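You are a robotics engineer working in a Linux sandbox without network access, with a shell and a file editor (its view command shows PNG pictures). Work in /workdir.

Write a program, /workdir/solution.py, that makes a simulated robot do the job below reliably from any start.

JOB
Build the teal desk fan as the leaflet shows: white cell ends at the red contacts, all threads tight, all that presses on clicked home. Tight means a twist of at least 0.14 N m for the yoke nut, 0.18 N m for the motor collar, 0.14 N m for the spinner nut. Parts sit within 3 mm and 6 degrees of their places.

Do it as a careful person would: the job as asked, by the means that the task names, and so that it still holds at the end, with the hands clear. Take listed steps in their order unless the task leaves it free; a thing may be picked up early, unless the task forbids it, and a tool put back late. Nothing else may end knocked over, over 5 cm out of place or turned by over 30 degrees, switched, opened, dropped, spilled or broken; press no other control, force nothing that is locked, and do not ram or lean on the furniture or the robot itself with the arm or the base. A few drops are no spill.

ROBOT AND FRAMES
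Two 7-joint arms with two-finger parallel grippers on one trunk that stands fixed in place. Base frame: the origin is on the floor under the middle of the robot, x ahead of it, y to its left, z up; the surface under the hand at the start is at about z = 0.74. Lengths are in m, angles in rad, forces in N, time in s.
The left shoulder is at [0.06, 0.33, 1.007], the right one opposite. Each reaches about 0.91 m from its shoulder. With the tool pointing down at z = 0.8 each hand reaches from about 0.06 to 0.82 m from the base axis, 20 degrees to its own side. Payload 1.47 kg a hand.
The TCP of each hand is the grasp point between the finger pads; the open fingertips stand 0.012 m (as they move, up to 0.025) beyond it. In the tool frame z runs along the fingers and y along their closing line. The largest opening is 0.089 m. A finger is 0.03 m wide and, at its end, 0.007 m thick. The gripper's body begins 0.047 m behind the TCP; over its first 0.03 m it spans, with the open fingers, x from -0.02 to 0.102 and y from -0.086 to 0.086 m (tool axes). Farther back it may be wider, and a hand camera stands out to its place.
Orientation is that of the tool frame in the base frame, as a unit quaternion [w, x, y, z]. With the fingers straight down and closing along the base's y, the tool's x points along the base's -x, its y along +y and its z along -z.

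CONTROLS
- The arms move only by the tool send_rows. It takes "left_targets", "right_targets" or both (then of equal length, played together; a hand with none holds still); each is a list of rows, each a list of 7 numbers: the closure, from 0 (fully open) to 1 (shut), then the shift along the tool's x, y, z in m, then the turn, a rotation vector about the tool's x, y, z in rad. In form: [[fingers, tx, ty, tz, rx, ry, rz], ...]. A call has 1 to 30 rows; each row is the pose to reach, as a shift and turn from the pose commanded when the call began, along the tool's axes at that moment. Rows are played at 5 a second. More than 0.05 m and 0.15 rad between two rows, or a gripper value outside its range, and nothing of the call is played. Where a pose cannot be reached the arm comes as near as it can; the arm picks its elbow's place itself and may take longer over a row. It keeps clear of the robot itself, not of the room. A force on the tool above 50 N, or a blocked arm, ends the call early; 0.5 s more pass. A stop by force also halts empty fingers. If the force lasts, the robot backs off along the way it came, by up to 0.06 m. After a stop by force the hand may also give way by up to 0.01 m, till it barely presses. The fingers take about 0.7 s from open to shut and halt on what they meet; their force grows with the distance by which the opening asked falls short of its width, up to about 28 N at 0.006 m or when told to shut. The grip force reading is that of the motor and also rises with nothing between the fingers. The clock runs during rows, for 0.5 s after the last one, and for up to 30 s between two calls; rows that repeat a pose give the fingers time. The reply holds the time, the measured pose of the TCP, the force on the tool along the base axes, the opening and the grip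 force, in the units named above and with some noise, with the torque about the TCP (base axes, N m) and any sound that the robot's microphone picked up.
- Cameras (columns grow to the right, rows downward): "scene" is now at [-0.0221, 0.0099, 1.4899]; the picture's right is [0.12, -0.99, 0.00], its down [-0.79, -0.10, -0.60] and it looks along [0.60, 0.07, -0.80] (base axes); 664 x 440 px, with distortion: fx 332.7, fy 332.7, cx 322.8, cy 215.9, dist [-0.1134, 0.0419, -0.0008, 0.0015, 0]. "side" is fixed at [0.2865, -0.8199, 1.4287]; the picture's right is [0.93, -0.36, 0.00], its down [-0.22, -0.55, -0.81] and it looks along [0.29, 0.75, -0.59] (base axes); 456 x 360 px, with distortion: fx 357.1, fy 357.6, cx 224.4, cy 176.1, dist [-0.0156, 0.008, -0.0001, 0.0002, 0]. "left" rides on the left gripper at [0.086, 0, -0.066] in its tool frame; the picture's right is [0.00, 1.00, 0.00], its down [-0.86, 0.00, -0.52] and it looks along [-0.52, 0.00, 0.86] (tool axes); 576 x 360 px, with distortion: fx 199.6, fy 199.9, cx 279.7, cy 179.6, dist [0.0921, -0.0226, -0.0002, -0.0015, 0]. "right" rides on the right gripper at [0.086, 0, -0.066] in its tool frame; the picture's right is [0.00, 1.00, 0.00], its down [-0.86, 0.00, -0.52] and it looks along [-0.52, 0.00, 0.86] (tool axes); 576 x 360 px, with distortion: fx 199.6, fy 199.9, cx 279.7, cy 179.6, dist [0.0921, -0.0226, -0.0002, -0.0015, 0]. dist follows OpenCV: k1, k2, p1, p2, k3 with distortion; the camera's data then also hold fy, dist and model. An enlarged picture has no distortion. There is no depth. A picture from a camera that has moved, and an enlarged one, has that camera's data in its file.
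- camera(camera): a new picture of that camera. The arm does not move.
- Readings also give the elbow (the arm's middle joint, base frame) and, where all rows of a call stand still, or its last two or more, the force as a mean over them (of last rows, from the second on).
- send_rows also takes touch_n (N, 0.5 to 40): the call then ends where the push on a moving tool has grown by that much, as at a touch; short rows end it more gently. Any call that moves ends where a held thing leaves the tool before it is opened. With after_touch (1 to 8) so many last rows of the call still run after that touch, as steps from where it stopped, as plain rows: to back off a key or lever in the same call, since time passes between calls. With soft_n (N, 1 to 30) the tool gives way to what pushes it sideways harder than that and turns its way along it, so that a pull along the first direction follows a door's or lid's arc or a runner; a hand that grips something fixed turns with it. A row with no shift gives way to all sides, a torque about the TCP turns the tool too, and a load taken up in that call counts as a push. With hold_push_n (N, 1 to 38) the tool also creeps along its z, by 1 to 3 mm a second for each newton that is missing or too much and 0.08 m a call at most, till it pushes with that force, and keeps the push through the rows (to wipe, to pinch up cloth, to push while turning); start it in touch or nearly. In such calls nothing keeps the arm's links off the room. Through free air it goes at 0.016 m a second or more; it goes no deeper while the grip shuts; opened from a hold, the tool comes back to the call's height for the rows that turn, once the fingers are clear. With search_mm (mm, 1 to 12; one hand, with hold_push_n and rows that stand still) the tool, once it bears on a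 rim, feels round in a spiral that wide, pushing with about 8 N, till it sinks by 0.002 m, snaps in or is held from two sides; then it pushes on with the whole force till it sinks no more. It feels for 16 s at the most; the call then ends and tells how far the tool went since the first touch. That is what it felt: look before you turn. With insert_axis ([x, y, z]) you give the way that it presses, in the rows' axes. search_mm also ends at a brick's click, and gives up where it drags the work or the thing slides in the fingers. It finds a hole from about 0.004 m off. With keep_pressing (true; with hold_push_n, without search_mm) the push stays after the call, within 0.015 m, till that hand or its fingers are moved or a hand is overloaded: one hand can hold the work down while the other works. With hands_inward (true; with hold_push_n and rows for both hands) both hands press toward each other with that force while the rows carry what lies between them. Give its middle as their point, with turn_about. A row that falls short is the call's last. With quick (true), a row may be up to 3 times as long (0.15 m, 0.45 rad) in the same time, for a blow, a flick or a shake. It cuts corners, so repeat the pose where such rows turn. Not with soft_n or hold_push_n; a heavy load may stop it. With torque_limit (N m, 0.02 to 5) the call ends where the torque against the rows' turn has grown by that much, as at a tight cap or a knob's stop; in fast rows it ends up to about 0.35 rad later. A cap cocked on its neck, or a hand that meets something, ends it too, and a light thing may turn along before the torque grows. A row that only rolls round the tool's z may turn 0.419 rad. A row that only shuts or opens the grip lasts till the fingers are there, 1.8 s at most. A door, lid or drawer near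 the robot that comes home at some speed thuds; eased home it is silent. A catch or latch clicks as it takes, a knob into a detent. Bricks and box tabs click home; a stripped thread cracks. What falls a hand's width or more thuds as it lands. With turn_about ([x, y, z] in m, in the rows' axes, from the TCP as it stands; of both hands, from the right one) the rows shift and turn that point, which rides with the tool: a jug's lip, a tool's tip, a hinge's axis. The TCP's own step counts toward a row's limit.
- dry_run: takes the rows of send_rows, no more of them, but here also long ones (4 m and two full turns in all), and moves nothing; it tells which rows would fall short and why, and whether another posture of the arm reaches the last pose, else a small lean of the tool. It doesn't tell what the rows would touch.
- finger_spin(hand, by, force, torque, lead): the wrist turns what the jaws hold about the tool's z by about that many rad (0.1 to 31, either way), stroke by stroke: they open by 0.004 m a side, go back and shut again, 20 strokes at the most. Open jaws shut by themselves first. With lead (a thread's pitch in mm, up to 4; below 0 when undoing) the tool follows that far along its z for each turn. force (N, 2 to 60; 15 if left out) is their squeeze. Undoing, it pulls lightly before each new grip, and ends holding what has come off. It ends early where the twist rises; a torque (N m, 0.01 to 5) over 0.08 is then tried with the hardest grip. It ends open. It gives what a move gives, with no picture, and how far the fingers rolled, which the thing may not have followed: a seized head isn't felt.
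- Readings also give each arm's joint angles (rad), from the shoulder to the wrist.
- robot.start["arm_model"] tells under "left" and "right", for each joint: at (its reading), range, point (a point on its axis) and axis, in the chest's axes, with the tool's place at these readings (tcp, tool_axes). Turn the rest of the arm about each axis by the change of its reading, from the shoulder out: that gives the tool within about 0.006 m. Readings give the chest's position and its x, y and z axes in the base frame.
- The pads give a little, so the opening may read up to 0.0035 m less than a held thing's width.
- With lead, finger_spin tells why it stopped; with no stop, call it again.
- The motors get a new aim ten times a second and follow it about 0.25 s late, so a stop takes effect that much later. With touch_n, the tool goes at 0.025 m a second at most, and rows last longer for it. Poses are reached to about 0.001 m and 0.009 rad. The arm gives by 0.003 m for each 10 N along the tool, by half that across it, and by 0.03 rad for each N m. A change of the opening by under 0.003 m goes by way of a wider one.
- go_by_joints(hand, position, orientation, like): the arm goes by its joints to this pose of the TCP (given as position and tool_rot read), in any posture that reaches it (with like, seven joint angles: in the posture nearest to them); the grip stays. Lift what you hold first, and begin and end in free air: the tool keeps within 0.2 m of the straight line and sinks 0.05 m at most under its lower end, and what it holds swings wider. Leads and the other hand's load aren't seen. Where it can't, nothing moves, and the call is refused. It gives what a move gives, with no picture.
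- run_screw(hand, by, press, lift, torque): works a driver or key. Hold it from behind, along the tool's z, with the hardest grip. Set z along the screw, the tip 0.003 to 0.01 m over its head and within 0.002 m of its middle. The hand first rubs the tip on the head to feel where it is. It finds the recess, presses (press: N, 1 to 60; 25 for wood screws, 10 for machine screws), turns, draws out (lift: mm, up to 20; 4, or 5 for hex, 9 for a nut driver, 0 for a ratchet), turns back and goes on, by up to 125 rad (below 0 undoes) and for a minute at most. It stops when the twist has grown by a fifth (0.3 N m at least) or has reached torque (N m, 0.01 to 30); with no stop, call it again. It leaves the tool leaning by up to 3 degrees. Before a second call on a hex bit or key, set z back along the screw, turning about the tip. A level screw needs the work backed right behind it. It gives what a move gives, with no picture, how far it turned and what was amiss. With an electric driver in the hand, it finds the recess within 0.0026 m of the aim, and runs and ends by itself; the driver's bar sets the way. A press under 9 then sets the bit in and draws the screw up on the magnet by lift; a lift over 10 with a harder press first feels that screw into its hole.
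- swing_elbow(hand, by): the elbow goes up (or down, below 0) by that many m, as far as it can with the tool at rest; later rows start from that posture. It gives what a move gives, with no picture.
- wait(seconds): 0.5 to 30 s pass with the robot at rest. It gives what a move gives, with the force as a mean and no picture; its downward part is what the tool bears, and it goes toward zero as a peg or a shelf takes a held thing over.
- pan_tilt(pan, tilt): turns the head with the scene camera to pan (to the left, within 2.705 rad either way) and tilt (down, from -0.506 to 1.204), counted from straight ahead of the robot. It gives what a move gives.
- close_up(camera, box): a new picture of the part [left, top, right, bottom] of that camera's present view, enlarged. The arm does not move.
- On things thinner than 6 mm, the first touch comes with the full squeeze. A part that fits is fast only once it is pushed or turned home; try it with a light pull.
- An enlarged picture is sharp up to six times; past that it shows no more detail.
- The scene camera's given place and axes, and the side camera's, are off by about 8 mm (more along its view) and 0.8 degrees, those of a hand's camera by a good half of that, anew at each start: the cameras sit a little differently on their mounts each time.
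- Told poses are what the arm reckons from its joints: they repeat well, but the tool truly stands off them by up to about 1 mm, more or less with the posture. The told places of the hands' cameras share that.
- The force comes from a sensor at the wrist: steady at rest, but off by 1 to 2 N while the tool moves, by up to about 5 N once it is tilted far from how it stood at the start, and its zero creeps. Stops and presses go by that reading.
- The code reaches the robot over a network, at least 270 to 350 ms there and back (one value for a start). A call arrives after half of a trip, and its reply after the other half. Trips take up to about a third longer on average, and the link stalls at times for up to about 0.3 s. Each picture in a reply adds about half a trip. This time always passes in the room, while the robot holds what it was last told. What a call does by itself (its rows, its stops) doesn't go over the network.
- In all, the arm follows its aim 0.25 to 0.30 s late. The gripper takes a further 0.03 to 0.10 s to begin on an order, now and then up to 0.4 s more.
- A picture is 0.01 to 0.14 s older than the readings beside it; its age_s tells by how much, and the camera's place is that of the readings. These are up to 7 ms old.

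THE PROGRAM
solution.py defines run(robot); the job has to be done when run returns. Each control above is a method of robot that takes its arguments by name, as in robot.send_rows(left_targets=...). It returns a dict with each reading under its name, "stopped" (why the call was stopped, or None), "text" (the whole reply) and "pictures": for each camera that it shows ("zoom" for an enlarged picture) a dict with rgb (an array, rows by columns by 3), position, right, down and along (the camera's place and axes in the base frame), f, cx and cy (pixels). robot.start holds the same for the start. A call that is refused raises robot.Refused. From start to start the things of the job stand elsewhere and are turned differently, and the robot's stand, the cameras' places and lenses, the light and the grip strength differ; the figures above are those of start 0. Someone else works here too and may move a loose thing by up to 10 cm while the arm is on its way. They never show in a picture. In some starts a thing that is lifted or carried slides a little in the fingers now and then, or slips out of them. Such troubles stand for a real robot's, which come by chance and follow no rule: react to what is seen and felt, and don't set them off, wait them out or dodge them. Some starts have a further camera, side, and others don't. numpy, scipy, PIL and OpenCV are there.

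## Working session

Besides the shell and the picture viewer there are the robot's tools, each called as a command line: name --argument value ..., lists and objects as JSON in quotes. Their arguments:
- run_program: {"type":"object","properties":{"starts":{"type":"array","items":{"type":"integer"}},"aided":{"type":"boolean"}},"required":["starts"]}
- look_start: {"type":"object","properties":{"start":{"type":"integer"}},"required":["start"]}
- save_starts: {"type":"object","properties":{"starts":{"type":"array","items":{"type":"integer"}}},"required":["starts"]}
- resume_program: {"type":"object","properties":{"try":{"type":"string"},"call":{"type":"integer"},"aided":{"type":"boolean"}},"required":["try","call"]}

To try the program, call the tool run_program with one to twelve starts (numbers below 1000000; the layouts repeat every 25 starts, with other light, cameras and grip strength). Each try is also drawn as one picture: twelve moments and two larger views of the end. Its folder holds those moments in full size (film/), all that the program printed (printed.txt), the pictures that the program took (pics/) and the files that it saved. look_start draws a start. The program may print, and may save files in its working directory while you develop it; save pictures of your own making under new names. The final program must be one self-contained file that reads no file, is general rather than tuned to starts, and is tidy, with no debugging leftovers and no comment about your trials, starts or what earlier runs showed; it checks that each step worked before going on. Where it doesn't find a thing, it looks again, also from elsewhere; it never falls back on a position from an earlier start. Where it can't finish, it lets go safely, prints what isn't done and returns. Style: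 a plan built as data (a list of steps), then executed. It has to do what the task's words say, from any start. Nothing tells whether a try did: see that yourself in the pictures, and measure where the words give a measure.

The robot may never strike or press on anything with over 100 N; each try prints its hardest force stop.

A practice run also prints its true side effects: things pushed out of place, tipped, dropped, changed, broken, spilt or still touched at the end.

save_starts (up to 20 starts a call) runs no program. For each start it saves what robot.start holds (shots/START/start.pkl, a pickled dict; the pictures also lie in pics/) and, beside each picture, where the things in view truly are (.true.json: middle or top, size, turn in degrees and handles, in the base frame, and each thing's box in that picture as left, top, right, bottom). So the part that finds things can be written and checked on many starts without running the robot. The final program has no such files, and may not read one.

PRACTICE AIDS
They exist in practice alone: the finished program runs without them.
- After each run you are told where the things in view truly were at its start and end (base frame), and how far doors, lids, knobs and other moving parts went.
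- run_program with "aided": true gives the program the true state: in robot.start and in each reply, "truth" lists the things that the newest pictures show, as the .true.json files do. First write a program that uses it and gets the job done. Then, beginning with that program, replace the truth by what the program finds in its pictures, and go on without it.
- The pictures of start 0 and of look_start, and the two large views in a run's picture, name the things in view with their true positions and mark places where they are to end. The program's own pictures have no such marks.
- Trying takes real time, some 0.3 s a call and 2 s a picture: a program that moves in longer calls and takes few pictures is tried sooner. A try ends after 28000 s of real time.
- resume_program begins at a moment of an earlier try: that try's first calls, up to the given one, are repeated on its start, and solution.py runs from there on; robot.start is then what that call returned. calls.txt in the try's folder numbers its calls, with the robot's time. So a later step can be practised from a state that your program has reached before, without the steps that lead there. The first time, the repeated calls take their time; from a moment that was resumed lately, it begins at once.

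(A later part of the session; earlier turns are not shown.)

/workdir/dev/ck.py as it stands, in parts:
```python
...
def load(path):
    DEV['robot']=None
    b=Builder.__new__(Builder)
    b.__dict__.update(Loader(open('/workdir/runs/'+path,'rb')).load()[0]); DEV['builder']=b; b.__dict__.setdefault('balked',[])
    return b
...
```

run_program --starts '[118,119,113,124,125,126,127,128,129,130,131,132]'

```text
start 118: the program ran to its end; ended at 1312 s after 727 calls; force stops 0; side effects: none; picture: runs/036_start118/film.png
truly, at the start (base frame, m): desk fan base middle [0.491, -0.048, 0.75], turned -10.0 degrees; steel weight middle [0.378, -0.185, 0.75], turned 3.0 degrees; steel weight middle [0.382, -0.268, 0.75], turned 96.0 degrees; fan yoke middle [0.736, -0.367, 0.795], turned -83.0 degrees; fan drum middle [0.736, 0.184, 0.766], turned -179.0 degrees; fan motor middle [0.65, -0.02, 0.767], turned -81.0 degrees; desk fan impeller middle [0.592, 0.391, 0.749], turned 82.0 degrees; fan cell middle [0.677, -0.135, 0.749], turned 157.0 degrees; fan cell middle [0.448, -0.226, 0.749], turned -8.0 degrees; dial board middle [0.58, -0.489, 0.758], turned -114.0 degrees; base shell middle [0.571, 0.177, 0.765], turned -89.0 degrees; control knob middle [0.617, -0.082, 0.747], turned 38.0 degrees; control knob middle [0.763, -0.194, 0.747], turned 151.0 degrees; yoke nut middle [0.836, -0.413, 0.748], turned -93.0 degrees; pivot clip middle [0.615, -0.193, 0.747], turned 56.0 degrees; pivot clip middle [0.92, -0.334, 0.747], turned 3.0 degrees
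truly, at the end (base frame, m): desk fan base middle [0.411, 0.002, 0.75], turned -91.0 degrees; steel weight middle [0.426, 0.053, 0.754], turned 89.0 degrees; steel weight middle [0.423, -0.049, 0.754], turned 89.0 degrees; fan yoke middle [0.425, 0.002, 0.829], turned -92.0 degrees; fan drum middle [0.426, 0.002, 0.866], turned -92.0 degrees; fan motor middle [0.426, 0.001, 0.871], turned -92.0 degrees; desk fan impeller middle [0.426, 0.001, 0.88], turned 96.0 degrees; fan cell middle [0.441, 0.002, 0.757], turned -91.0 degrees; fan cell middle [0.407, 0.002, 0.758], turned -91.0 degrees; dial board middle [0.369, 0.003, 0.766], turned -91.0 degrees; base shell middle [0.411, 0.002, 0.772], turned -91.0 degrees; control knob middle [0.369, 0.025, 0.782], turned 6.0 degrees; control knob middle [0.369, -0.019, 0.782], turned 106.0 degrees; yoke nut middle [0.425, 0.002, 0.788], turned 25.0 degrees; pivot clip middle [0.423, -0.074, 0.887], turned -92.0 degrees; pivot clip middle [0.428, 0.078, 0.887], turned 88.0 degrees
impeller: the impeller has slipped out of the fingers
All steps are done.
calls 727 real 1906 cpu 90

start 119: the program ran to its end; ended at 1236 s after 690 calls; force stops 0; side effects: none; picture: runs/036_start119/film.png
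truly, at the start (base frame, m): desk fan base middle [0.603, -0.008, 0.75], turned -87.0 degrees; steel weight middle [0.448, -0.001, 0.75], turned 125.0 degrees; steel weight middle [0.5, -0.382, 0.75], turned -164.0 degrees; fan yoke middle [0.769, -0.291, 0.795], turned -83.0 degrees; fan drum middle [0.731, 0.172, 0.766], turned -83.0 degrees; fan motor middle [0.637, -0.288, 0.767], turned -78.0 degrees; desk fan impeller middle [0.573, 0.235, 0.749], turned -90.0 degrees; fan cell middle [0.397, -0.161, 0.749], turned -80.0 degrees; fan cell middle [0.466, -0.067, 0.749], turned 146.0 degrees; dial board middle [0.69, -0.49, 0.758], turned -168.0 degrees; base shell middle [0.394, 0.135, 0.765], turned 69.0 degrees; control knob middle [0.595, 0.15, 0.747], turned 156.0 degrees; control knob middle [0.456, -0.438, 0.747], turned -39.0 degrees; yoke nut middle [0.619, -0.129, 0.748], turned 100.0 degrees; pivot clip middle [0.706, -0.141, 0.747], turned -177.0 degrees; pivot clip middle [0.566, -0.36, 0.747], turned 69.0 degrees
truly, at the end (base frame, m): desk fan base middle [0.32, -0.03, 0.75], turned -92.0 degrees; steel weight middle [0.332, -0.082, 0.754], turned 88.0 degrees; steel weight middle [0.336, 0.021, 0.754], turned -92.0 degrees; fan yoke middle [0.334, -0.03, 0.829], turned -93.0 degrees; fan drum middle [0.334, -0.031, 0.866], turned -93.0 degrees; fan motor middle [0.333, -0.031, 0.871], turned -93.0 degrees; desk fan impeller middle [0.333, -0.031, 0.88], turned -48.0 degrees; fan cell middle [0.316, -0.03, 0.758], turned -92.0 degrees; fan cell middle [0.35, -0.031, 0.758], turned -93.0 degrees; dial board middle [0.278, -0.028, 0.766], turned -92.0 degrees; base shell middle [0.32, -0.03, 0.772], turned -93.0 degrees; control knob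 middle [0.277, -0.05, 0.782], turned -132.0 degrees; control knob middle [0.279, -0.006, 0.782], turned -27.0 degrees; yoke nut middle [0.334, -0.03, 0.788], turned 142.0 degrees; pivot clip middle [0.33, -0.106, 0.887], turned -93.0 degrees; pivot clip middle [0.338, 0.045, 0.887], turned 87.0 degrees
All steps are done.
calls 690 real 1918 cpu 96

start 113: the program ran to its end; ended at 1436 s after 784 calls; force stops 0; side effects: none; picture: runs/036_start113/film.png
truly, at the start (base frame, m): desk fan base middle [0.6, 0.09, 0.75], turned -90.0 degrees; steel weight middle [0.691, -0.017, 0.75], turned 178.0 degrees; steel weight middle [0.829, -0.224, 0.75], turned 10.0 degrees; fan yoke middle [0.757, -0.202, 0.795], turned -79.0 degrees; fan drum middle [0.705, 0.304, 0.766], turned -93.0 degrees; fan motor middle [0.294, -0.021, 0.767], turned 156.0 degrees; desk fan impeller middle [0.471, 0.48, 0.749], turned -8.0 degrees; fan cell middle [0.455, -0.128, 0.749], turned -102.0 degrees; fan cell middle [0.586, -0.068, 0.757], turned 82.0 degrees; dial board middle [0.382, -0.105, 0.758], turned -163.0 degrees; base shell middle [0.543, 0.281, 0.765], turned 90.0 degrees; control knob middle [0.462, 0.159, 0.747], turned -54.0 degrees; control knob middle [0.534, -0.317, 0.747], turned 15.0 degrees; yoke nut middle [0.409, 0.022, 0.748], turned -89.0 degrees; pivot clip middle [0.666, -0.168, 0.747], turned -148.0 degrees; pivot clip middle [0.666, -0.237, 0.747], turned -72.0 degrees
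truly, at the end (base frame, m): desk fan base middle [0.409, 0.02, 0.75], turned -91.0 degrees; steel weight middle [0.424, 0.071, 0.754], turned -91.0 degrees; steel weight middle [0.423, -0.031, 0.754], turned -91.0 degrees; fan yoke middle [0.423, 0.02, 0.829], turned -91.0 degrees; fan drum middle [0.423, 0.02, 0.866], turned -91.0 degrees; fan motor middle [0.422, 0.02, 0.871], turned 87.0 degrees; desk fan impeller middle [0.422, 0.02, 0.88], turned -46.0 degrees; fan cell middle [0.405, 0.02, 0.758], turned -90.0 degrees; fan cell middle [0.439, 0.019, 0.758], turned -91.0 degrees; dial board middle [0.367, 0.02, 0.766], turned 89.0 degrees; base shell middle [0.409, 0.02, 0.772], turned -91.0 degrees; control knob middle [0.368, 0.042, 0.782], turned -25.0 degrees; control knob middle [0.367, -0.002, 0.782], turned 14.0 degrees; yoke nut middle [0.423, 0.019, 0.788], turned 11.0 degrees; pivot clip middle [0.424, 0.096, 0.887], turned -91.0 degrees; pivot clip middle [0.422, -0.056, 0.887], turned 90.0 degrees
cell: the fingers did not get the cell2
cell: the fingers did not get the cell2
cell: the fingers did not get the cell2
cell: the fingers did not get the cell2
All steps are done.
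calls 784 real 2054 cpu 101

start 124: the program ran to its end; ended at 1652 s after 919 calls; force stops 0; side effects: none; picture: runs/036_start124/film.png
truly, at the start (base frame, m): desk fan base middle [0.603, 0.005, 0.75], turned -90.0 degrees; steel weight middle [0.524, -0.321, 0.75], turned -40.0 degrees; steel weight middle [0.635, -0.121, 0.75], turned 34.0 degrees; fan yoke middle [0.759, -0.307, 0.795], turned -91.0 degrees; fan drum middle [0.712, 0.215, 0.766], turned -88.0 degrees; fan motor middle [0.81, -0.377, 0.767], turned -46.0 degrees; desk fan impeller middle [0.408, 0.41, 0.749], turned 176.0 degrees; fan cell middle [0.523, -0.17, 0.755], turned 170.0 degrees; fan cell middle [0.44, 0.067, 0.749], turned 5.0 degrees; dial board middle [0.609, -0.363, 0.758], turned -171.0 degrees; base shell middle [0.39, 0.186, 0.765], turned 175.0 degrees; control knob middle [0.539, -0.384, 0.747], turned 7.0 degrees; control knob middle [0.699, -0.214, 0.747], turned 53.0 degrees; yoke nut middle [0.776, -0.065, 0.748], turned 170.0 degrees; pivot clip middle [0.672, -0.431, 0.747], turned 142.0 degrees; pivot clip middle [0.723, -0.15, 0.747], turned 136.0 degrees
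truly, at the end (base frame, m): desk fan base middle [0.41, 0.011, 0.75], turned -92.0 degrees; steel weight middle [0.425, 0.061, 0.754], turned 88.0 degrees; steel weight middle [0.422, -0.041, 0.754], turned 88.0 degrees; fan yoke middle [0.424, 0.01, 0.829], turned -92.0 degrees; fan drum middle [0.424, 0.011, 0.866], turned -92.0 degrees; fan motor middle [0.424, 0.011, 0.871], turned -92.0 degrees; desk fan impeller middle [0.424, 0.011, 0.88], turned 169.0 degrees; fan cell middle [0.44, 0.01, 0.758], turned -91.0 degrees; fan cell middle [0.406, 0.011, 0.757], turned -92.0 degrees; dial board middle [0.368, 0.012, 0.766], turned -92.0 degrees; base shell middle [0.41, 0.011, 0.772], turned -92.0 degrees; control knob middle [0.368, 0.034, 0.782], turned 6.0 degrees; control knob middle [0.367, -0.01, 0.782], turned 23.0 degrees; yoke nut middle [0.424, 0.01, 0.788], turned -147.0 degrees; pivot clip middle [0.426, 0.086, 0.887], turned -92.0 degrees; pivot clip middle [0.421, -0.066, 0.887], turned -91.0 degrees
cell: the fingers did not get the cell2
yoke: the yoke does not go home
yoke: the yoke does not go home
All steps are done.
calls 919 real 2255 cpu 107

start 125: the program ran to its end; ended at 1330 s after 731 calls; force stops 0; side effects: none; picture: runs/036_start125/film.png
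truly, at the start (base frame, m): desk fan base middle [0.594, -0.018, 0.75], turned -94.0 degrees; steel weight middle [0.637, -0.136, 0.75], turned -124.0 degrees; steel weight middle [0.579, -0.302, 0.75], turned 80.0 degrees; fan yoke middle [0.866, -0.342, 0.795], turned -89.0 degrees; fan drum middle [0.697, 0.224, 0.766], turned 176.0 degrees; fan motor middle [0.71, -0.287, 0.767], turned -166.0 degrees; desk fan impeller middle [0.517, 0.428, 0.749], turned 20.0 degrees; fan cell middle [0.632, -0.239, 0.755], turned -171.0 degrees; fan cell middle [0.406, -0.198, 0.749], turned -156.0 degrees; dial board middle [0.432, -0.3, 0.758], turned -84.0 degrees; base shell middle [0.483, 0.202, 0.765], turned 8.0 degrees; control knob middle [0.517, -0.174, 0.747], turned 124.0 degrees; control knob middle [0.762, -0.014, 0.747], turned -97.0 degrees; yoke nut middle [0.706, -0.148, 0.748], turned 92.0 degrees; pivot clip middle [0.749, -0.223, 0.747], turned 104.0 degrees; pivot clip middle [0.745, -0.356, 0.747], turned 61.0 degrees
truly, at the end (base frame, m): desk fan base middle [0.411, -0.003, 0.75], turned -91.0 degrees; steel weight middle [0.424, -0.054, 0.754], turned -91.0 degrees; steel weight middle [0.425, 0.048, 0.754], turned 89.0 degrees; fan yoke middle [0.425, -0.003, 0.829], turned -91.0 degrees; fan drum middle [0.425, -0.003, 0.866], turned -91.0 degrees; fan motor middle [0.425, -0.003, 0.871], turned -91.0 degrees; desk fan impeller middle [0.425, -0.003, 0.88], turned 25.0 degrees; fan cell middle [0.441, -0.003, 0.757], turned -91.0 degrees; fan cell middle [0.407, -0.002, 0.758], turned -91.0 degrees; dial board middle [0.369, -0.002, 0.766], turned -90.0 degrees; base shell middle [0.411, -0.003, 0.772], turned -91.0 degrees; control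 knob middle [0.369, 0.02, 0.782], turned 108.0 degrees; control knob middle [0.369, -0.024, 0.782], turned -129.0 degrees; yoke nut middle [0.425, -0.003, 0.788], turned 134.0 degrees; pivot clip middle [0.427, 0.073, 0.887], turned -92.0 degrees; pivot clip middle [0.423, -0.079, 0.887], turned 89.0 degrees
cell: the fingers did not get the cell2
cell: the fingers did not get the cell2
All steps are done.
calls 731 real 1988 cpu 92

start 126: the program ran to its end; ended at 1283 s after 696 calls; force stops 0; side effects: none; picture: runs/036_start126/film.png
truly, at the start (base frame, m): desk fan base middle [0.571, -0.009, 0.75], turned -94.0 degrees; steel weight middle [0.702, -0.409, 0.75], turned 174.0 degrees; steel weight middle [0.406, 0.037, 0.75], turned -132.0 degrees; fan yoke middle [0.773, -0.391, 0.795], turned -87.0 degrees; fan drum middle [0.738, 0.213, 0.766], turned 92.0 degrees; fan motor middle [0.566, 0.157, 0.767], turned 15.0 degrees; desk fan impeller middle [0.545, 0.393, 0.749], turned 138.0 degrees; fan cell middle [0.599, -0.235, 0.749], turned 102.0 degrees; fan cell middle [0.393, -0.166, 0.749], turned -138.0 degrees; dial board middle [0.414, -0.371, 0.758], turned 95.0 degrees; base shell middle [0.438, 0.185, 0.765], turned 109.0 degrees; control knob middle [0.696, -0.153, 0.747], turned -68.0 degrees; control knob middle [0.45, -0.285, 0.747], turned 176.0 degrees; yoke nut middle [0.694, -0.023, 0.748], turned -101.0 degrees; pivot clip middle [0.795, -0.28, 0.747], turned -3.0 degrees; pivot clip middle [0.537, -0.284, 0.747], turned -48.0 degrees
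truly, at the end (base frame, m): desk fan base middle [0.531, 0.006, 0.75], turned -92.0 degrees; steel weight middle [0.544, -0.045, 0.754], turned -92.0 degrees; steel weight middle [0.547, 0.057, 0.754], turned -92.0 degrees; fan yoke middle [0.546, 0.005, 0.829], turned -93.0 degrees; fan drum middle [0.546, 0.006, 0.866], turned 87.0 degrees; fan motor middle [0.545, 0.006, 0.871], turned -92.0 degrees; desk fan impeller middle [0.545, 0.006, 0.88], turned 96.0 degrees; fan cell middle [0.561, 0.005, 0.758], turned -92.0 degrees; fan cell middle [0.527, 0.006, 0.758], turned -92.0 degrees; dial board middle [0.489, 0.007, 0.766], turned 88.0 degrees; base shell middle [0.531, 0.006, 0.772], turned -92.0 degrees; control knob middle [0.488, -0.015, 0.782], turned -39.0 degrees; control knob middle [0.49, 0.029, 0.782], turned 174.0 degrees; yoke nut middle [0.545, 0.005, 0.788], turned -78.0 degrees; pivot clip middle [0.542, -0.07, 0.887], turned 87.0 degrees; pivot clip middle [0.549, 0.081, 0.887], turned 87.0 degrees
All steps are done.
calls 696 real 1875 cpu 81

start 127: the program ran to its end; ended at 1412 s after 741 calls; force stops 0; side effects: none; picture: runs/036_start127/film.png
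truly, at the start (base frame, m): desk fan base middle [0.476, 0.121, 0.75], turned 177.0 degrees; steel weight middle [0.904, -0.269, 0.75], turned -32.0 degrees; steel weight middle [0.815, -0.231, 0.75], turned 1.0 degrees; fan yoke middle [0.776, -0.274, 0.795], turned -90.0 degrees; fan drum middle [0.748, 0.27, 0.766], turned -89.0 degrees; fan motor middle [0.62, -0.197, 0.767], turned -104.0 degrees; desk fan impeller middle [0.506, 0.322, 0.749], turned 32.0 degrees; fan cell middle [0.601, -0.126, 0.749], turned -89.0 degrees; fan cell middle [0.518, -0.086, 0.755], turned -92.0 degrees; dial board middle [0.391, -0.004, 0.758], turned 13.0 degrees; base shell middle [0.712, 0.046, 0.765], turned -107.0 degrees; control knob middle [0.42, -0.074, 0.747], turned 136.0 degrees; control knob middle [0.547, -0.178, 0.747], turned -168.0 degrees; yoke nut middle [0.593, 0.057, 0.748], turned -106.0 degrees; pivot clip middle [0.516, 0.021, 0.747], turned 62.0 degrees; pivot clip middle [0.492, -0.313, 0.747], turned 8.0 degrees
truly, at the end (base frame, m): desk fan base middle [0.406, 0.032, 0.75], turned -92.0 degrees; steel weight middle [0.418, -0.02, 0.754], turned 88.0 degrees; steel weight middle [0.421, 0.082, 0.754], turned 88.0 degrees; fan yoke middle [0.419, 0.032, 0.829], turned -92.0 degrees; fan drum middle [0.419, 0.031, 0.866], turned -92.0 degrees; fan motor middle [0.419, 0.031, 0.871], turned -93.0 degrees; desk fan impeller middle [0.419, 0.031, 0.88], turned 24.0 degrees; fan cell middle [0.402, 0.032, 0.758], turned -91.0 degrees; fan cell middle [0.436, 0.031, 0.758], turned -92.0 degrees; dial board middle [0.364, 0.033, 0.766], turned 88.0 degrees; base shell middle [0.406, 0.032, 0.772], turned -92.0 degrees; control knob middle [0.364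, 0.055, 0.782], turned 44.0 degrees; control knob middle [0.363, 0.011, 0.782], turned 176.0 degrees; yoke nut middle [0.42, 0.031, 0.788], turned -23.0 degrees; pivot clip middle [0.416, -0.044, 0.887], turned 87.0 degrees; pivot clip middle [0.422, 0.107, 0.887], turned 87.0 degrees
All steps are done.
calls 741 real 1970 cpu 103

start 128: the program ran to its end; ended at 1276 s after 720 calls; force stops 0; side effects: none; picture: runs/036_start128/film.png
truly, at the start (base frame, m): desk fan base middle [0.597, -0.029, 0.75], turned -88.0 degrees; steel weight middle [0.668, -0.178, 0.75], turned -53.0 degrees; steel weight middle [0.399, -0.113, 0.75], turned -110.0 degrees; fan yoke middle [0.796, -0.363, 0.795], turned -91.0 degrees; fan drum middle [0.711, 0.195, 0.766], turned 77.0 degrees; fan motor middle [0.692, -0.331, 0.767], turned 160.0 degrees; desk fan impeller middle [0.429, 0.361, 0.749], turned -150.0 degrees; fan cell middle [0.477, -0.263, 0.749], turned -30.0 degrees; fan cell middle [0.591, -0.322, 0.749], turned -40.0 degrees; dial board middle [0.737, -0.506, 0.758], turned 66.0 degrees; base shell middle [0.478, 0.134, 0.765], turned -4.0 degrees; control knob middle [0.487, -0.073, 0.747], turned 128.0 degrees; control knob middle [0.702, -0.054, 0.747], turned -23.0 degrees; yoke nut middle [0.777, 0.043, 0.748], turned -147.0 degrees; pivot clip middle [0.548, -0.403, 0.747], turned 119.0 degrees; pivot clip middle [0.581, -0.506, 0.747], turned 158.0 degrees
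truly, at the end (base frame, m): desk fan base middle [0.396, 0.02, 0.75], turned -91.0 degrees; steel weight middle [0.409, -0.032, 0.754], turned 89.0 degrees; steel weight middle [0.411, 0.07, 0.754], turned -91.0 degrees; fan yoke middle [0.41, 0.02, 0.829], turned -92.0 degrees; fan drum middle [0.41, 0.02, 0.866], turned 88.0 degrees; fan motor middle [0.409, 0.02, 0.871], turned 88.0 degrees; desk fan impeller middle [0.409, 0.02, 0.88], turned -120.0 degrees; fan cell middle [0.392, 0.02, 0.758], turned -91.0 degrees; fan cell middle [0.426, 0.019, 0.757], turned -91.0 degrees; dial board middle [0.354, 0.021, 0.766], turned -91.0 degrees; base shell middle [0.396, 0.02, 0.772], turned -91.0 degrees; control knob middle [0.355, 0.043, 0.782], turned 157.0 degrees; control knob middle [0.354, -0.001, 0.782], turned -55.0 degrees; yoke nut middle [0.41, 0.02, 0.788], turned -76.0 degrees; pivot clip middle [0.412, 0.096, 0.887], turned -92.0 degrees; pivot clip middle [0.408, -0.056, 0.887], turned -91.0 degrees
All steps are done.
calls 720 real 1841 cpu 88

start 129: the program ran to its end; ended at 1336 s after 763 calls; force stops 0; side effects: none; picture: runs/036_start129/film.png
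truly, at the start (base frame, m): desk fan base middle [0.595, -0.009, 0.75], turned -92.0 degrees; steel weight middle [0.609, -0.129, 0.75], turned 27.0 degrees; steel weight middle [0.587, -0.251, 0.75], turned -102.0 degrees; fan yoke middle [0.754, -0.367, 0.795], turned -96.0 degrees; fan drum middle [0.687, 0.174, 0.766], turned -77.0 degrees; fan motor middle [0.704, -0.048, 0.767], turned 76.0 degrees; desk fan impeller middle [0.423, 0.392, 0.749], turned 50.0 degrees; fan cell middle [0.55, -0.181, 0.755], turned -90.0 degrees; fan cell middle [0.405, -0.114, 0.749], turned 90.0 degrees; dial board middle [0.63, -0.452, 0.758], turned 165.0 degrees; base shell middle [0.378, 0.138, 0.765], turned 88.0 degrees; control knob middle [0.766, -0.2, 0.747], turned 136.0 degrees; control knob middle [0.634, -0.302, 0.747], turned 172.0 degrees; yoke nut middle [0.335, -0.163, 0.748], turned 136.0 degrees; pivot clip middle [0.496, -0.329, 0.747], turned -119.0 degrees; pivot clip middle [0.358, -0.305, 0.747], turned 2.0 degrees
truly, at the end (base frame, m): desk fan base middle [0.528, 0.004, 0.75], turned -92.0 degrees; steel weight middle [0.544, 0.054, 0.754], turned 87.0 degrees; steel weight middle [0.539, -0.048, 0.754], turned -93.0 degrees; fan yoke middle [0.542, 0.003, 0.829], turned -93.0 degrees; fan drum middle [0.541, 0.004, 0.866], turned -93.0 degrees; fan motor middle [0.542, 0.004, 0.871], turned 87.0 degrees; desk fan impeller middle [0.541, 0.004, 0.88], turned 23.0 degrees; fan cell middle [0.558, 0.003, 0.758], turned -93.0 degrees; fan cell middle [0.524, 0.004, 0.758], turned -92.0 degrees; dial board middle [0.486, 0.006, 0.766], turned 87.0 degrees; base shell middle [0.528, 0.004, 0.772], turned -92.0 degrees; control knob middle [0.485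, -0.016, 0.782], turned 43.0 degrees; control knob middle [0.487, 0.028, 0.782], turned -160.0 degrees; yoke nut middle [0.542, 0.003, 0.788], turned 160.0 degrees; pivot clip middle [0.538, -0.072, 0.887], turned -93.0 degrees; pivot clip middle [0.546, 0.079, 0.887], turned 87.0 degrees
drum: the drum has slipped out of the fingers
All steps are done.
calls 763 real 1987 cpu 94

start 130: the program ran to its end; ended at 1331 s after 729 calls; force stops 0; side effects: none; picture: runs/036_start130/film.png
truly, at the start (base frame, m): desk fan base middle [0.618, -0.059, 0.75], turned -2.0 degrees; steel weight middle [0.619, -0.203, 0.75], turned 90.0 degrees; steel weight middle [0.575, -0.291, 0.75], turned 102.0 degrees; fan yoke middle [0.739, -0.403, 0.795], turned -76.0 degrees; fan drum middle [0.676, 0.119, 0.766], turned 93.0 degrees; fan motor middle [0.628, -0.336, 0.767], turned 58.0 degrees; desk fan impeller middle [0.585, 0.342, 0.749], turned -28.0 degrees; fan cell middle [0.541, -0.201, 0.755], turned -95.0 degrees; fan cell middle [0.379, -0.205, 0.749], turned 56.0 degrees; dial board middle [0.405, -0.335, 0.758], turned 46.0 degrees; base shell middle [0.466, 0.058, 0.765], turned 90.0 degrees; control knob middle [0.782, -0.144, 0.747], turned -5.0 degrees; control knob middle [0.435, -0.161, 0.747], turned 45.0 degrees; yoke nut middle [0.393, -0.437, 0.748], turned -154.0 degrees; pivot clip middle [0.905, -0.342, 0.747], turned -54.0 degrees; pivot clip middle [0.468, -0.048, 0.747], turned -68.0 degrees
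truly, at the end (base frame, m): desk fan base middle [0.409, 0.062, 0.75], turned -92.0 degrees; steel weight middle [0.424, 0.112, 0.754], turned 88.0 degrees; steel weight middle [0.421, 0.01, 0.754], turned -92.0 degrees; fan yoke middle [0.423, 0.062, 0.829], turned -93.0 degrees; fan drum middle [0.423, 0.062, 0.866], turned 87.0 degrees; fan motor middle [0.423, 0.062, 0.871], turned 85.0 degrees; desk fan impeller middle [0.423, 0.062, 0.88], turned -48.0 degrees; fan cell middle [0.439, 0.061, 0.758], turned -92.0 degrees; fan cell middle [0.405, 0.062, 0.758], turned -92.0 degrees; dial board middle [0.367, 0.063, 0.766], turned 89.0 degrees; base shell middle [0.409, 0.062, 0.772], turned -92.0 degrees; control knob middle [0.366, 0.041, 0.782], turned 8.0 degrees; control knob middle [0.367, 0.085, 0.782], turned 13.0 degrees; yoke nut middle [0.423, 0.062, 0.788], turned -80.0 degrees; pivot clip middle [0.426, 0.138, 0.887], turned -93.0 degrees; pivot clip middle [0.419, -0.014, 0.887], turned -93.0 degrees
grille: the grille has slipped out of the fingers
All steps are done.
calls 729 real 1984 cpu 91

start 131: the program ran to its end; ended at 1408 s after 789 calls; force stops 0; side effects: none; picture: runs/036_start131/film.png
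truly, at the start (base frame, m): desk fan base middle [0.594, 0.073, 0.75], turned -160.0 degrees; steel weight middle [0.732, -0.099, 0.75], turned -4.0 degrees; steel weight middle [0.626, -0.213, 0.75], turned 60.0 degrees; fan yoke middle [0.709, -0.305, 0.795], turned -90.0 degrees; fan drum middle [0.725, 0.289, 0.766], turned -75.0 degrees; fan motor middle [0.552, -0.074, 0.767], turned -158.0 degrees; desk fan impeller middle [0.491, 0.41, 0.749], turned 107.0 degrees; fan cell middle [0.654, -0.147, 0.749], turned 6.0 degrees; fan cell middle [0.422, -0.007, 0.755], turned -70.0 degrees; dial board middle [0.514, -0.351, 0.758], turned -41.0 degrees; base shell middle [0.518, 0.255, 0.765], turned 4.0 degrees; control knob middle [0.467, -0.232, 0.747], turned 98.0 degrees; control knob middle [0.408, 0.127, 0.747], turned -102.0 degrees; yoke nut middle [0.633, -0.071, 0.748], turned 151.0 degrees; pivot clip middle [0.545, -0.265, 0.747], turned -144.0 degrees; pivot clip middle [0.408, -0.298, 0.747], turned 98.0 degrees
truly, at the end (base frame, m): desk fan base middle [0.305, 0.0, 0.75], turned -92.0 degrees; steel weight middle [0.321, 0.051, 0.754], turned 88.0 degrees; steel weight middle [0.317, -0.051, 0.754], turned 88.0 degrees; fan yoke middle [0.32, 0.0, 0.829], turned -92.0 degrees; fan drum middle [0.32, -0.001, 0.866], turned -92.0 degrees; fan motor middle [0.32, -0.001, 0.871], turned -92.0 degrees; desk fan impeller middle [0.32, -0.001, 0.88], turned 96.0 degrees; fan cell middle [0.301, 0.0, 0.757], turned -93.0 degrees; fan cell middle [0.335, -0.001, 0.757], turned -92.0 degrees; dial board middle [0.263, 0.002, 0.766], turned -92.0 degrees; base shell middle [0.305, 0.0, 0.772], turned -92.0 degrees; control knob middle [0.262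, -0.02, 0.782], turned 81.0 degrees; control knob middle [0.264, 0.024, 0.782], turned -73.0 degrees; yoke nut middle [0.319, 0.0, 0.788], turned 176.0 degrees; pivot clip middle [0.316, -0.076, 0.887], turned -93.0 degrees; pivot clip middle [0.323, 0.076, 0.887], turned -92.0 degrees
yoke: the yoke does not go home
All steps are done.
calls 789 real 2029 cpu 96

start 132: the program ran to its end; ended at 1361 s after 743 calls; force stops 0; side effects: none; picture: runs/036_start132/film.png
truly, at the start (base frame, m): desk fan base middle [0.6, -0.01, 0.75], turned -90.0 degrees; steel weight middle [0.404, 0.012, 0.75], turned 79.0 degrees; steel weight middle [0.836, -0.326, 0.75], turned -132.0 degrees; fan yoke middle [0.759, -0.341, 0.795], turned -93.0 degrees; fan drum middle [0.748, 0.143, 0.766], turned -89.0 degrees; fan motor middle [0.511, -0.289, 0.767], turned -60.0 degrees; desk fan impeller middle [0.401, 0.33, 0.749], turned -22.0 degrees; fan cell middle [0.616, -0.126, 0.749], turned -141.0 degrees; fan cell middle [0.623, -0.283, 0.749], turned -87.0 degrees; dial board middle [0.481, -0.065, 0.758], turned -89.0 degrees; base shell middle [0.6, 0.171, 0.765], turned 88.0 degrees; control knob middle [0.707, -0.067, 0.747], turned 46.0 degrees; control knob middle [0.453, 0.131, 0.747], turned 13.0 degrees; yoke nut middle [0.4, -0.347, 0.748], turned 115.0 degrees; pivot clip middle [0.763, -0.069, 0.747], turned -69.0 degrees; pivot clip middle [0.613, -0.208, 0.747], turned -10.0 degrees
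truly, at the end (base frame, m): desk fan base middle [0.382, 0.005, 0.75], turned -91.0 degrees; steel weight middle [0.397, 0.056, 0.754], turned 89.0 degrees; steel weight middle [0.395, -0.047, 0.754], turned 89.0 degrees; fan yoke middle [0.396, 0.005, 0.829], turned -92.0 degrees; fan drum middle [0.396, 0.006, 0.866], turned -92.0 degrees; fan motor middle [0.396, 0.006, 0.871], turned -92.0 degrees; desk fan impeller middle [0.395, 0.006, 0.88], turned -48.0 degrees; fan cell middle [0.378, 0.005, 0.758], turned -91.0 degrees; fan cell middle [0.412, 0.005, 0.757], turned -92.0 degrees; dial board middle [0.34, 0.006, 0.766], turned -91.0 degrees; base shell middle [0.382, 0.005, 0.772], turned -91.0 degrees; control knob middle [0.339, -0.016, 0.782], turned 30.0 degrees; control knob middle [0.34, 0.028, 0.782], turned -50.0 degrees; yoke nut middle [0.396, 0.005, 0.788], turned 172.0 degrees; pivot clip middle [0.393, -0.071, 0.887], turned 88.0 degrees; pivot clip middle [0.398, 0.081, 0.887], turned 88.0 degrees
knob: the knob1 is not where it was seen
grille: the grille has slipped out of the fingers
All steps are done.
calls 743 real 1935 cpu 95
```

```bash
cd /workdir/dev; cat sounds.py offers.py; python sounds.py 036; python offers.py 036; grep -h " touch " ../runs/036*/log.txt | cut -c1-80 | awk '{printf "%s %s %s | ", $4,$(NF-1),$NF} END{print ""}'
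```

```text
import sys, re, glob, os
from collections import Counter
pats = sys.argv[1:]
tot = Counter()
for pat in pats:
  for d in sorted(glob.glob('/workdir/runs/%s_start*' % pat)):
    if not os.path.exists(d + '/replies.txt'): continue
    steps = [(int(m.group(1)), m.group(2).strip()) for m in re.finditer(r'\[(\d+) \d+s\] === STEP (.*)', open(d + '/log.txt').read())]
    call, name, seq = 0, '', []
    for line in open(d + '/replies.txt'):
        m = re.match(r'\[(\d+)\] (\w+)', line)
        if m: call, name = int(m.group(1)), m.group(2)
        if line.startswith('heard'):
            st = [s for c, s in steps if c < call][-1:] or ['?']
            for w in re.findall(r'[a-z]+', line[6:]):
                seq.append((call, st[0], w)); tot[(st[0], w)] += 1
    odd = {s for c, s, w in seq if w in ('pop', 'crack')}
    if odd: print(os.path.basename(d), [(c, s, w) for c, s, w in seq if s in odd])
for k in sorted(tot, key=lambda k: (k[1], int(k[0].split()[0]) if k[0][0].isdigit() else -1)): print(k, tot[k], end='; ')
import sys, re, glob, os
from collections import defaultdict
stat = defaultdict(list)
for pat in sys.argv[1:]:
  for d in sorted(glob.glob('/workdir/runs/%s_start*' % pat)):
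    if not os.path.exists(d + '/log.txt'): continue
    step, n = None, 0
    for line in list(open(d + '/log.txt')) + ['=== STEP 99 end']:
        m = re.search(r'=== STEP (\d+) (.*)', line)
        if m:
            if step and n: stat[step].append((n, os.path.basename(d).replace('_start', ':')))
            step, n = m.group(2).strip(), 0
        elif '] lower ' in line: n += 1
for s, v in stat.items():
    print(s, len(v), 'first', sum(n == 1 for n, _ in v), [f'{d}={n}' for n, d in v if n > 1])
('5 cell', 'snap') 12; ('6 cell', 'snap') 12; ('7 dial board', 'snap') 12; ('8 shell', 'snap') 12; ('9 knob', 'snap') 12; ('10 knob', 'snap') 12; ('14 clip', 'snap') 12; ('15 clip', 'snap') 12; ('21 grille', 'snap') 12; ('22 cap', 'snap') 12; ('13 drum', 'thud') 1; ('18 impeller', 'thud') 1; weight 24 first 24 []
cell 24 first 24 []
dial board 12 first 12 []
shell 12 first 12 []
knob 24 first 24 []
yoke 12 first 9 ['036:119=7', '036:124=15', '036:131=9']
yoke nut 12 first 11 ['036:126=2']
drum 12 first 12 []
clip 24 first 24 []
motor 12 first 10 ['036:113=2', '036:129=3']
motor collar 12 first 12 []
impeller 12 first 12 []
spinner nut 12 first 12 []
grille 12 first 12 []
cap 12 first 12 []
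left 0.25 2.50 | right -0.35 4.50 | left -0.25 2.40 | right -0.05 2.10 | left -0.15 2.60 | right -2.25 2.60 | left 0.15 2.40 | right -0.95 2.60 | left -0.05 2.40 | right 0.05 2.10 | left 0.15 2.60 | right -0.55 3.20 | left 0.25 2.10 | right -0.05 2.20 | left -0.25 2.50 | right -0.45 2.50 | left 0.05 2.10 | right -0.05 3.00 | left -0.45 3.90 | right -0.65 2.20 | left 0.15 2.10 | right -0.65 2.50 | left 0.15 2.40 | right -0.55 2.20 | 
```

```bash
cd /workdir; cat dev/mont.py; ls runs/036_start118/film
```

```text
import sys,cv2,numpy as np
# usage: mont.py out cols scale files...
out,cols,scale=sys.argv[1],int(sys.argv[2]),float(sys.argv[3])
ims=[cv2.imread(f) for f in sys.argv[4:]]
names=[f.split('/')[-1][:-4] for f in sys.argv[4:]]
ims=[cv2.resize(i,None,fx=scale,fy=scale,interpolation=cv2.INTER_AREA if scale<1 else cv2.INTER_CUBIC) for i in ims]
h=max(i.shape[0] for i in ims);w=max(i.shape[1] for i in ims)
rows=(len(ims)+cols-1)//cols
M=np.zeros((rows*h,cols*w,3),np.uint8)
for k,i in enumerate(ims):
    i=i.copy();cv2.putText(i,names[k],(3,12),0,0.4,(0,255,255),1)
    M[k//cols*h:k//cols*h+i.shape[0],k%cols*w:k%cols*w+i.shape[1]]=i
cv2.imwrite(out,M)
00_0s.png
01_67s.png
02_114s.png
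03_163s.png
04_225s.png
05_313s.png
06_436s.png
07_606s.png
08_831s.png
09_974s.png
10_1142s.png
11_1312s.png
```

```bash
cd /workdir; cat > dev/ends.py <<'E'
import sys,glob,cv2,numpy as np
# ends.py RUN out.png : the fan in the last frame of each try
ims=[]
for d in sorted(glob.glob(f'/workdir/runs/{sys.argv[1]}_start*')):
    f=sorted(glob.glob(d+'/film/*.png'))[-1]; im=cv2.imread(f)
    h,w=im.shape[:2]; c=im[int(h*.25):int(h*.78),int(w*.22):int(w*.78)]
    c=cv2.resize(c,(480,300),interpolation=cv2.INTER_CUBIC); cv2.putText(c,d.split('/')[-1],(3,14),0,0.5,(0,255,255),1); ims.append(c)
while len(ims)%3: ims.append(np.zeros_like(ims[0]))
cv2.imwrite(sys.argv[2],np.vstack([np.hstack(ims[k:k+3]) for k in range(0,len(ims),3)]))
E
python dev/ends.py 036 /workdir/v/ends.png; python - <<'E'
import pickle,json
t=json.load(open('/workdir/shots/0/pics/000_scene.true.json'))
print(json.dumps(t)[:1500])
E
```

```text
{"time_s": 0.0, "things": [{"name": "desk fan base", "centre": [0.594, -0.018, 0.75], "size": [0.138, 0.128, 0.021], "yaw": -94.0, "tilt": 0, "foot_top_z": [0.74, 0.761], "box": [328, 182, 380, 223]}, {"name": "steel weight", "centre": [0.637, -0.136, 0.75], "size": [0.012, 0.064, 0.02], "yaw": -124.0, "tilt": 0, "foot_top_z": [0.74, 0.76], "box": [388, 185, 403, 203]}, {"name": "steel weight", "centre": [0.579, -0.302, 0.75], "size": [0.012, 0.064, 0.02], "yaw": 80.0, "tilt": 0, "foot_top_z": [0.74, 0.76], "box": [449, 204, 456, 226]}, {"name": "fan yoke", "centre": [0.866, -0.342, 0.795], "size": [0.16, 0.026, 0.111], "yaw": -89.0, "tilt": 0, "foot_top_z": [0.74, 0.851], "box": [472, 126, 490, 157]}, {"name": "fan drum", "centre": [0.697, 0.224, 0.766], "size": [0.16, 0.13, 0.052], "yaw": 176.0, "tilt": 0, "foot_top_z": [0.74, 0.792], "box": [259, 146, 302, 186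]}, {"name": "fan motor", "centre": [0.71, -0.287, 0.767], "size": [0.022, 0.028, 0.055], "yaw": -166.0, "tilt": 0, "foot_top_z": [0.74, 0.795]}, {"name": "desk fan impeller", "centre": [0.517, 0.428, 0.749], "size": [0.111, 0.114, 0.019], "yaw": 20.0, "tilt": 0, "foot_top_z": [0.74, 0.759], "box": [182, 190, 221, 223]}, {"name": "fan cell", "centre": [0.632, -0.239, 0.755], "size": [0.065, 0.018, 0.018], "yaw": -171.0, "tilt": 11, "foot_top_z": [0.744, 0.766], "box": [424, 188, 436, 208]}, {"name": "fan cell", "centre": [0.406, -0.198, 0.749], "size": [0.065, 0.018, 0.018], "yaw": -156.0, "tilt": 0, "foot_top_z": [0.
```

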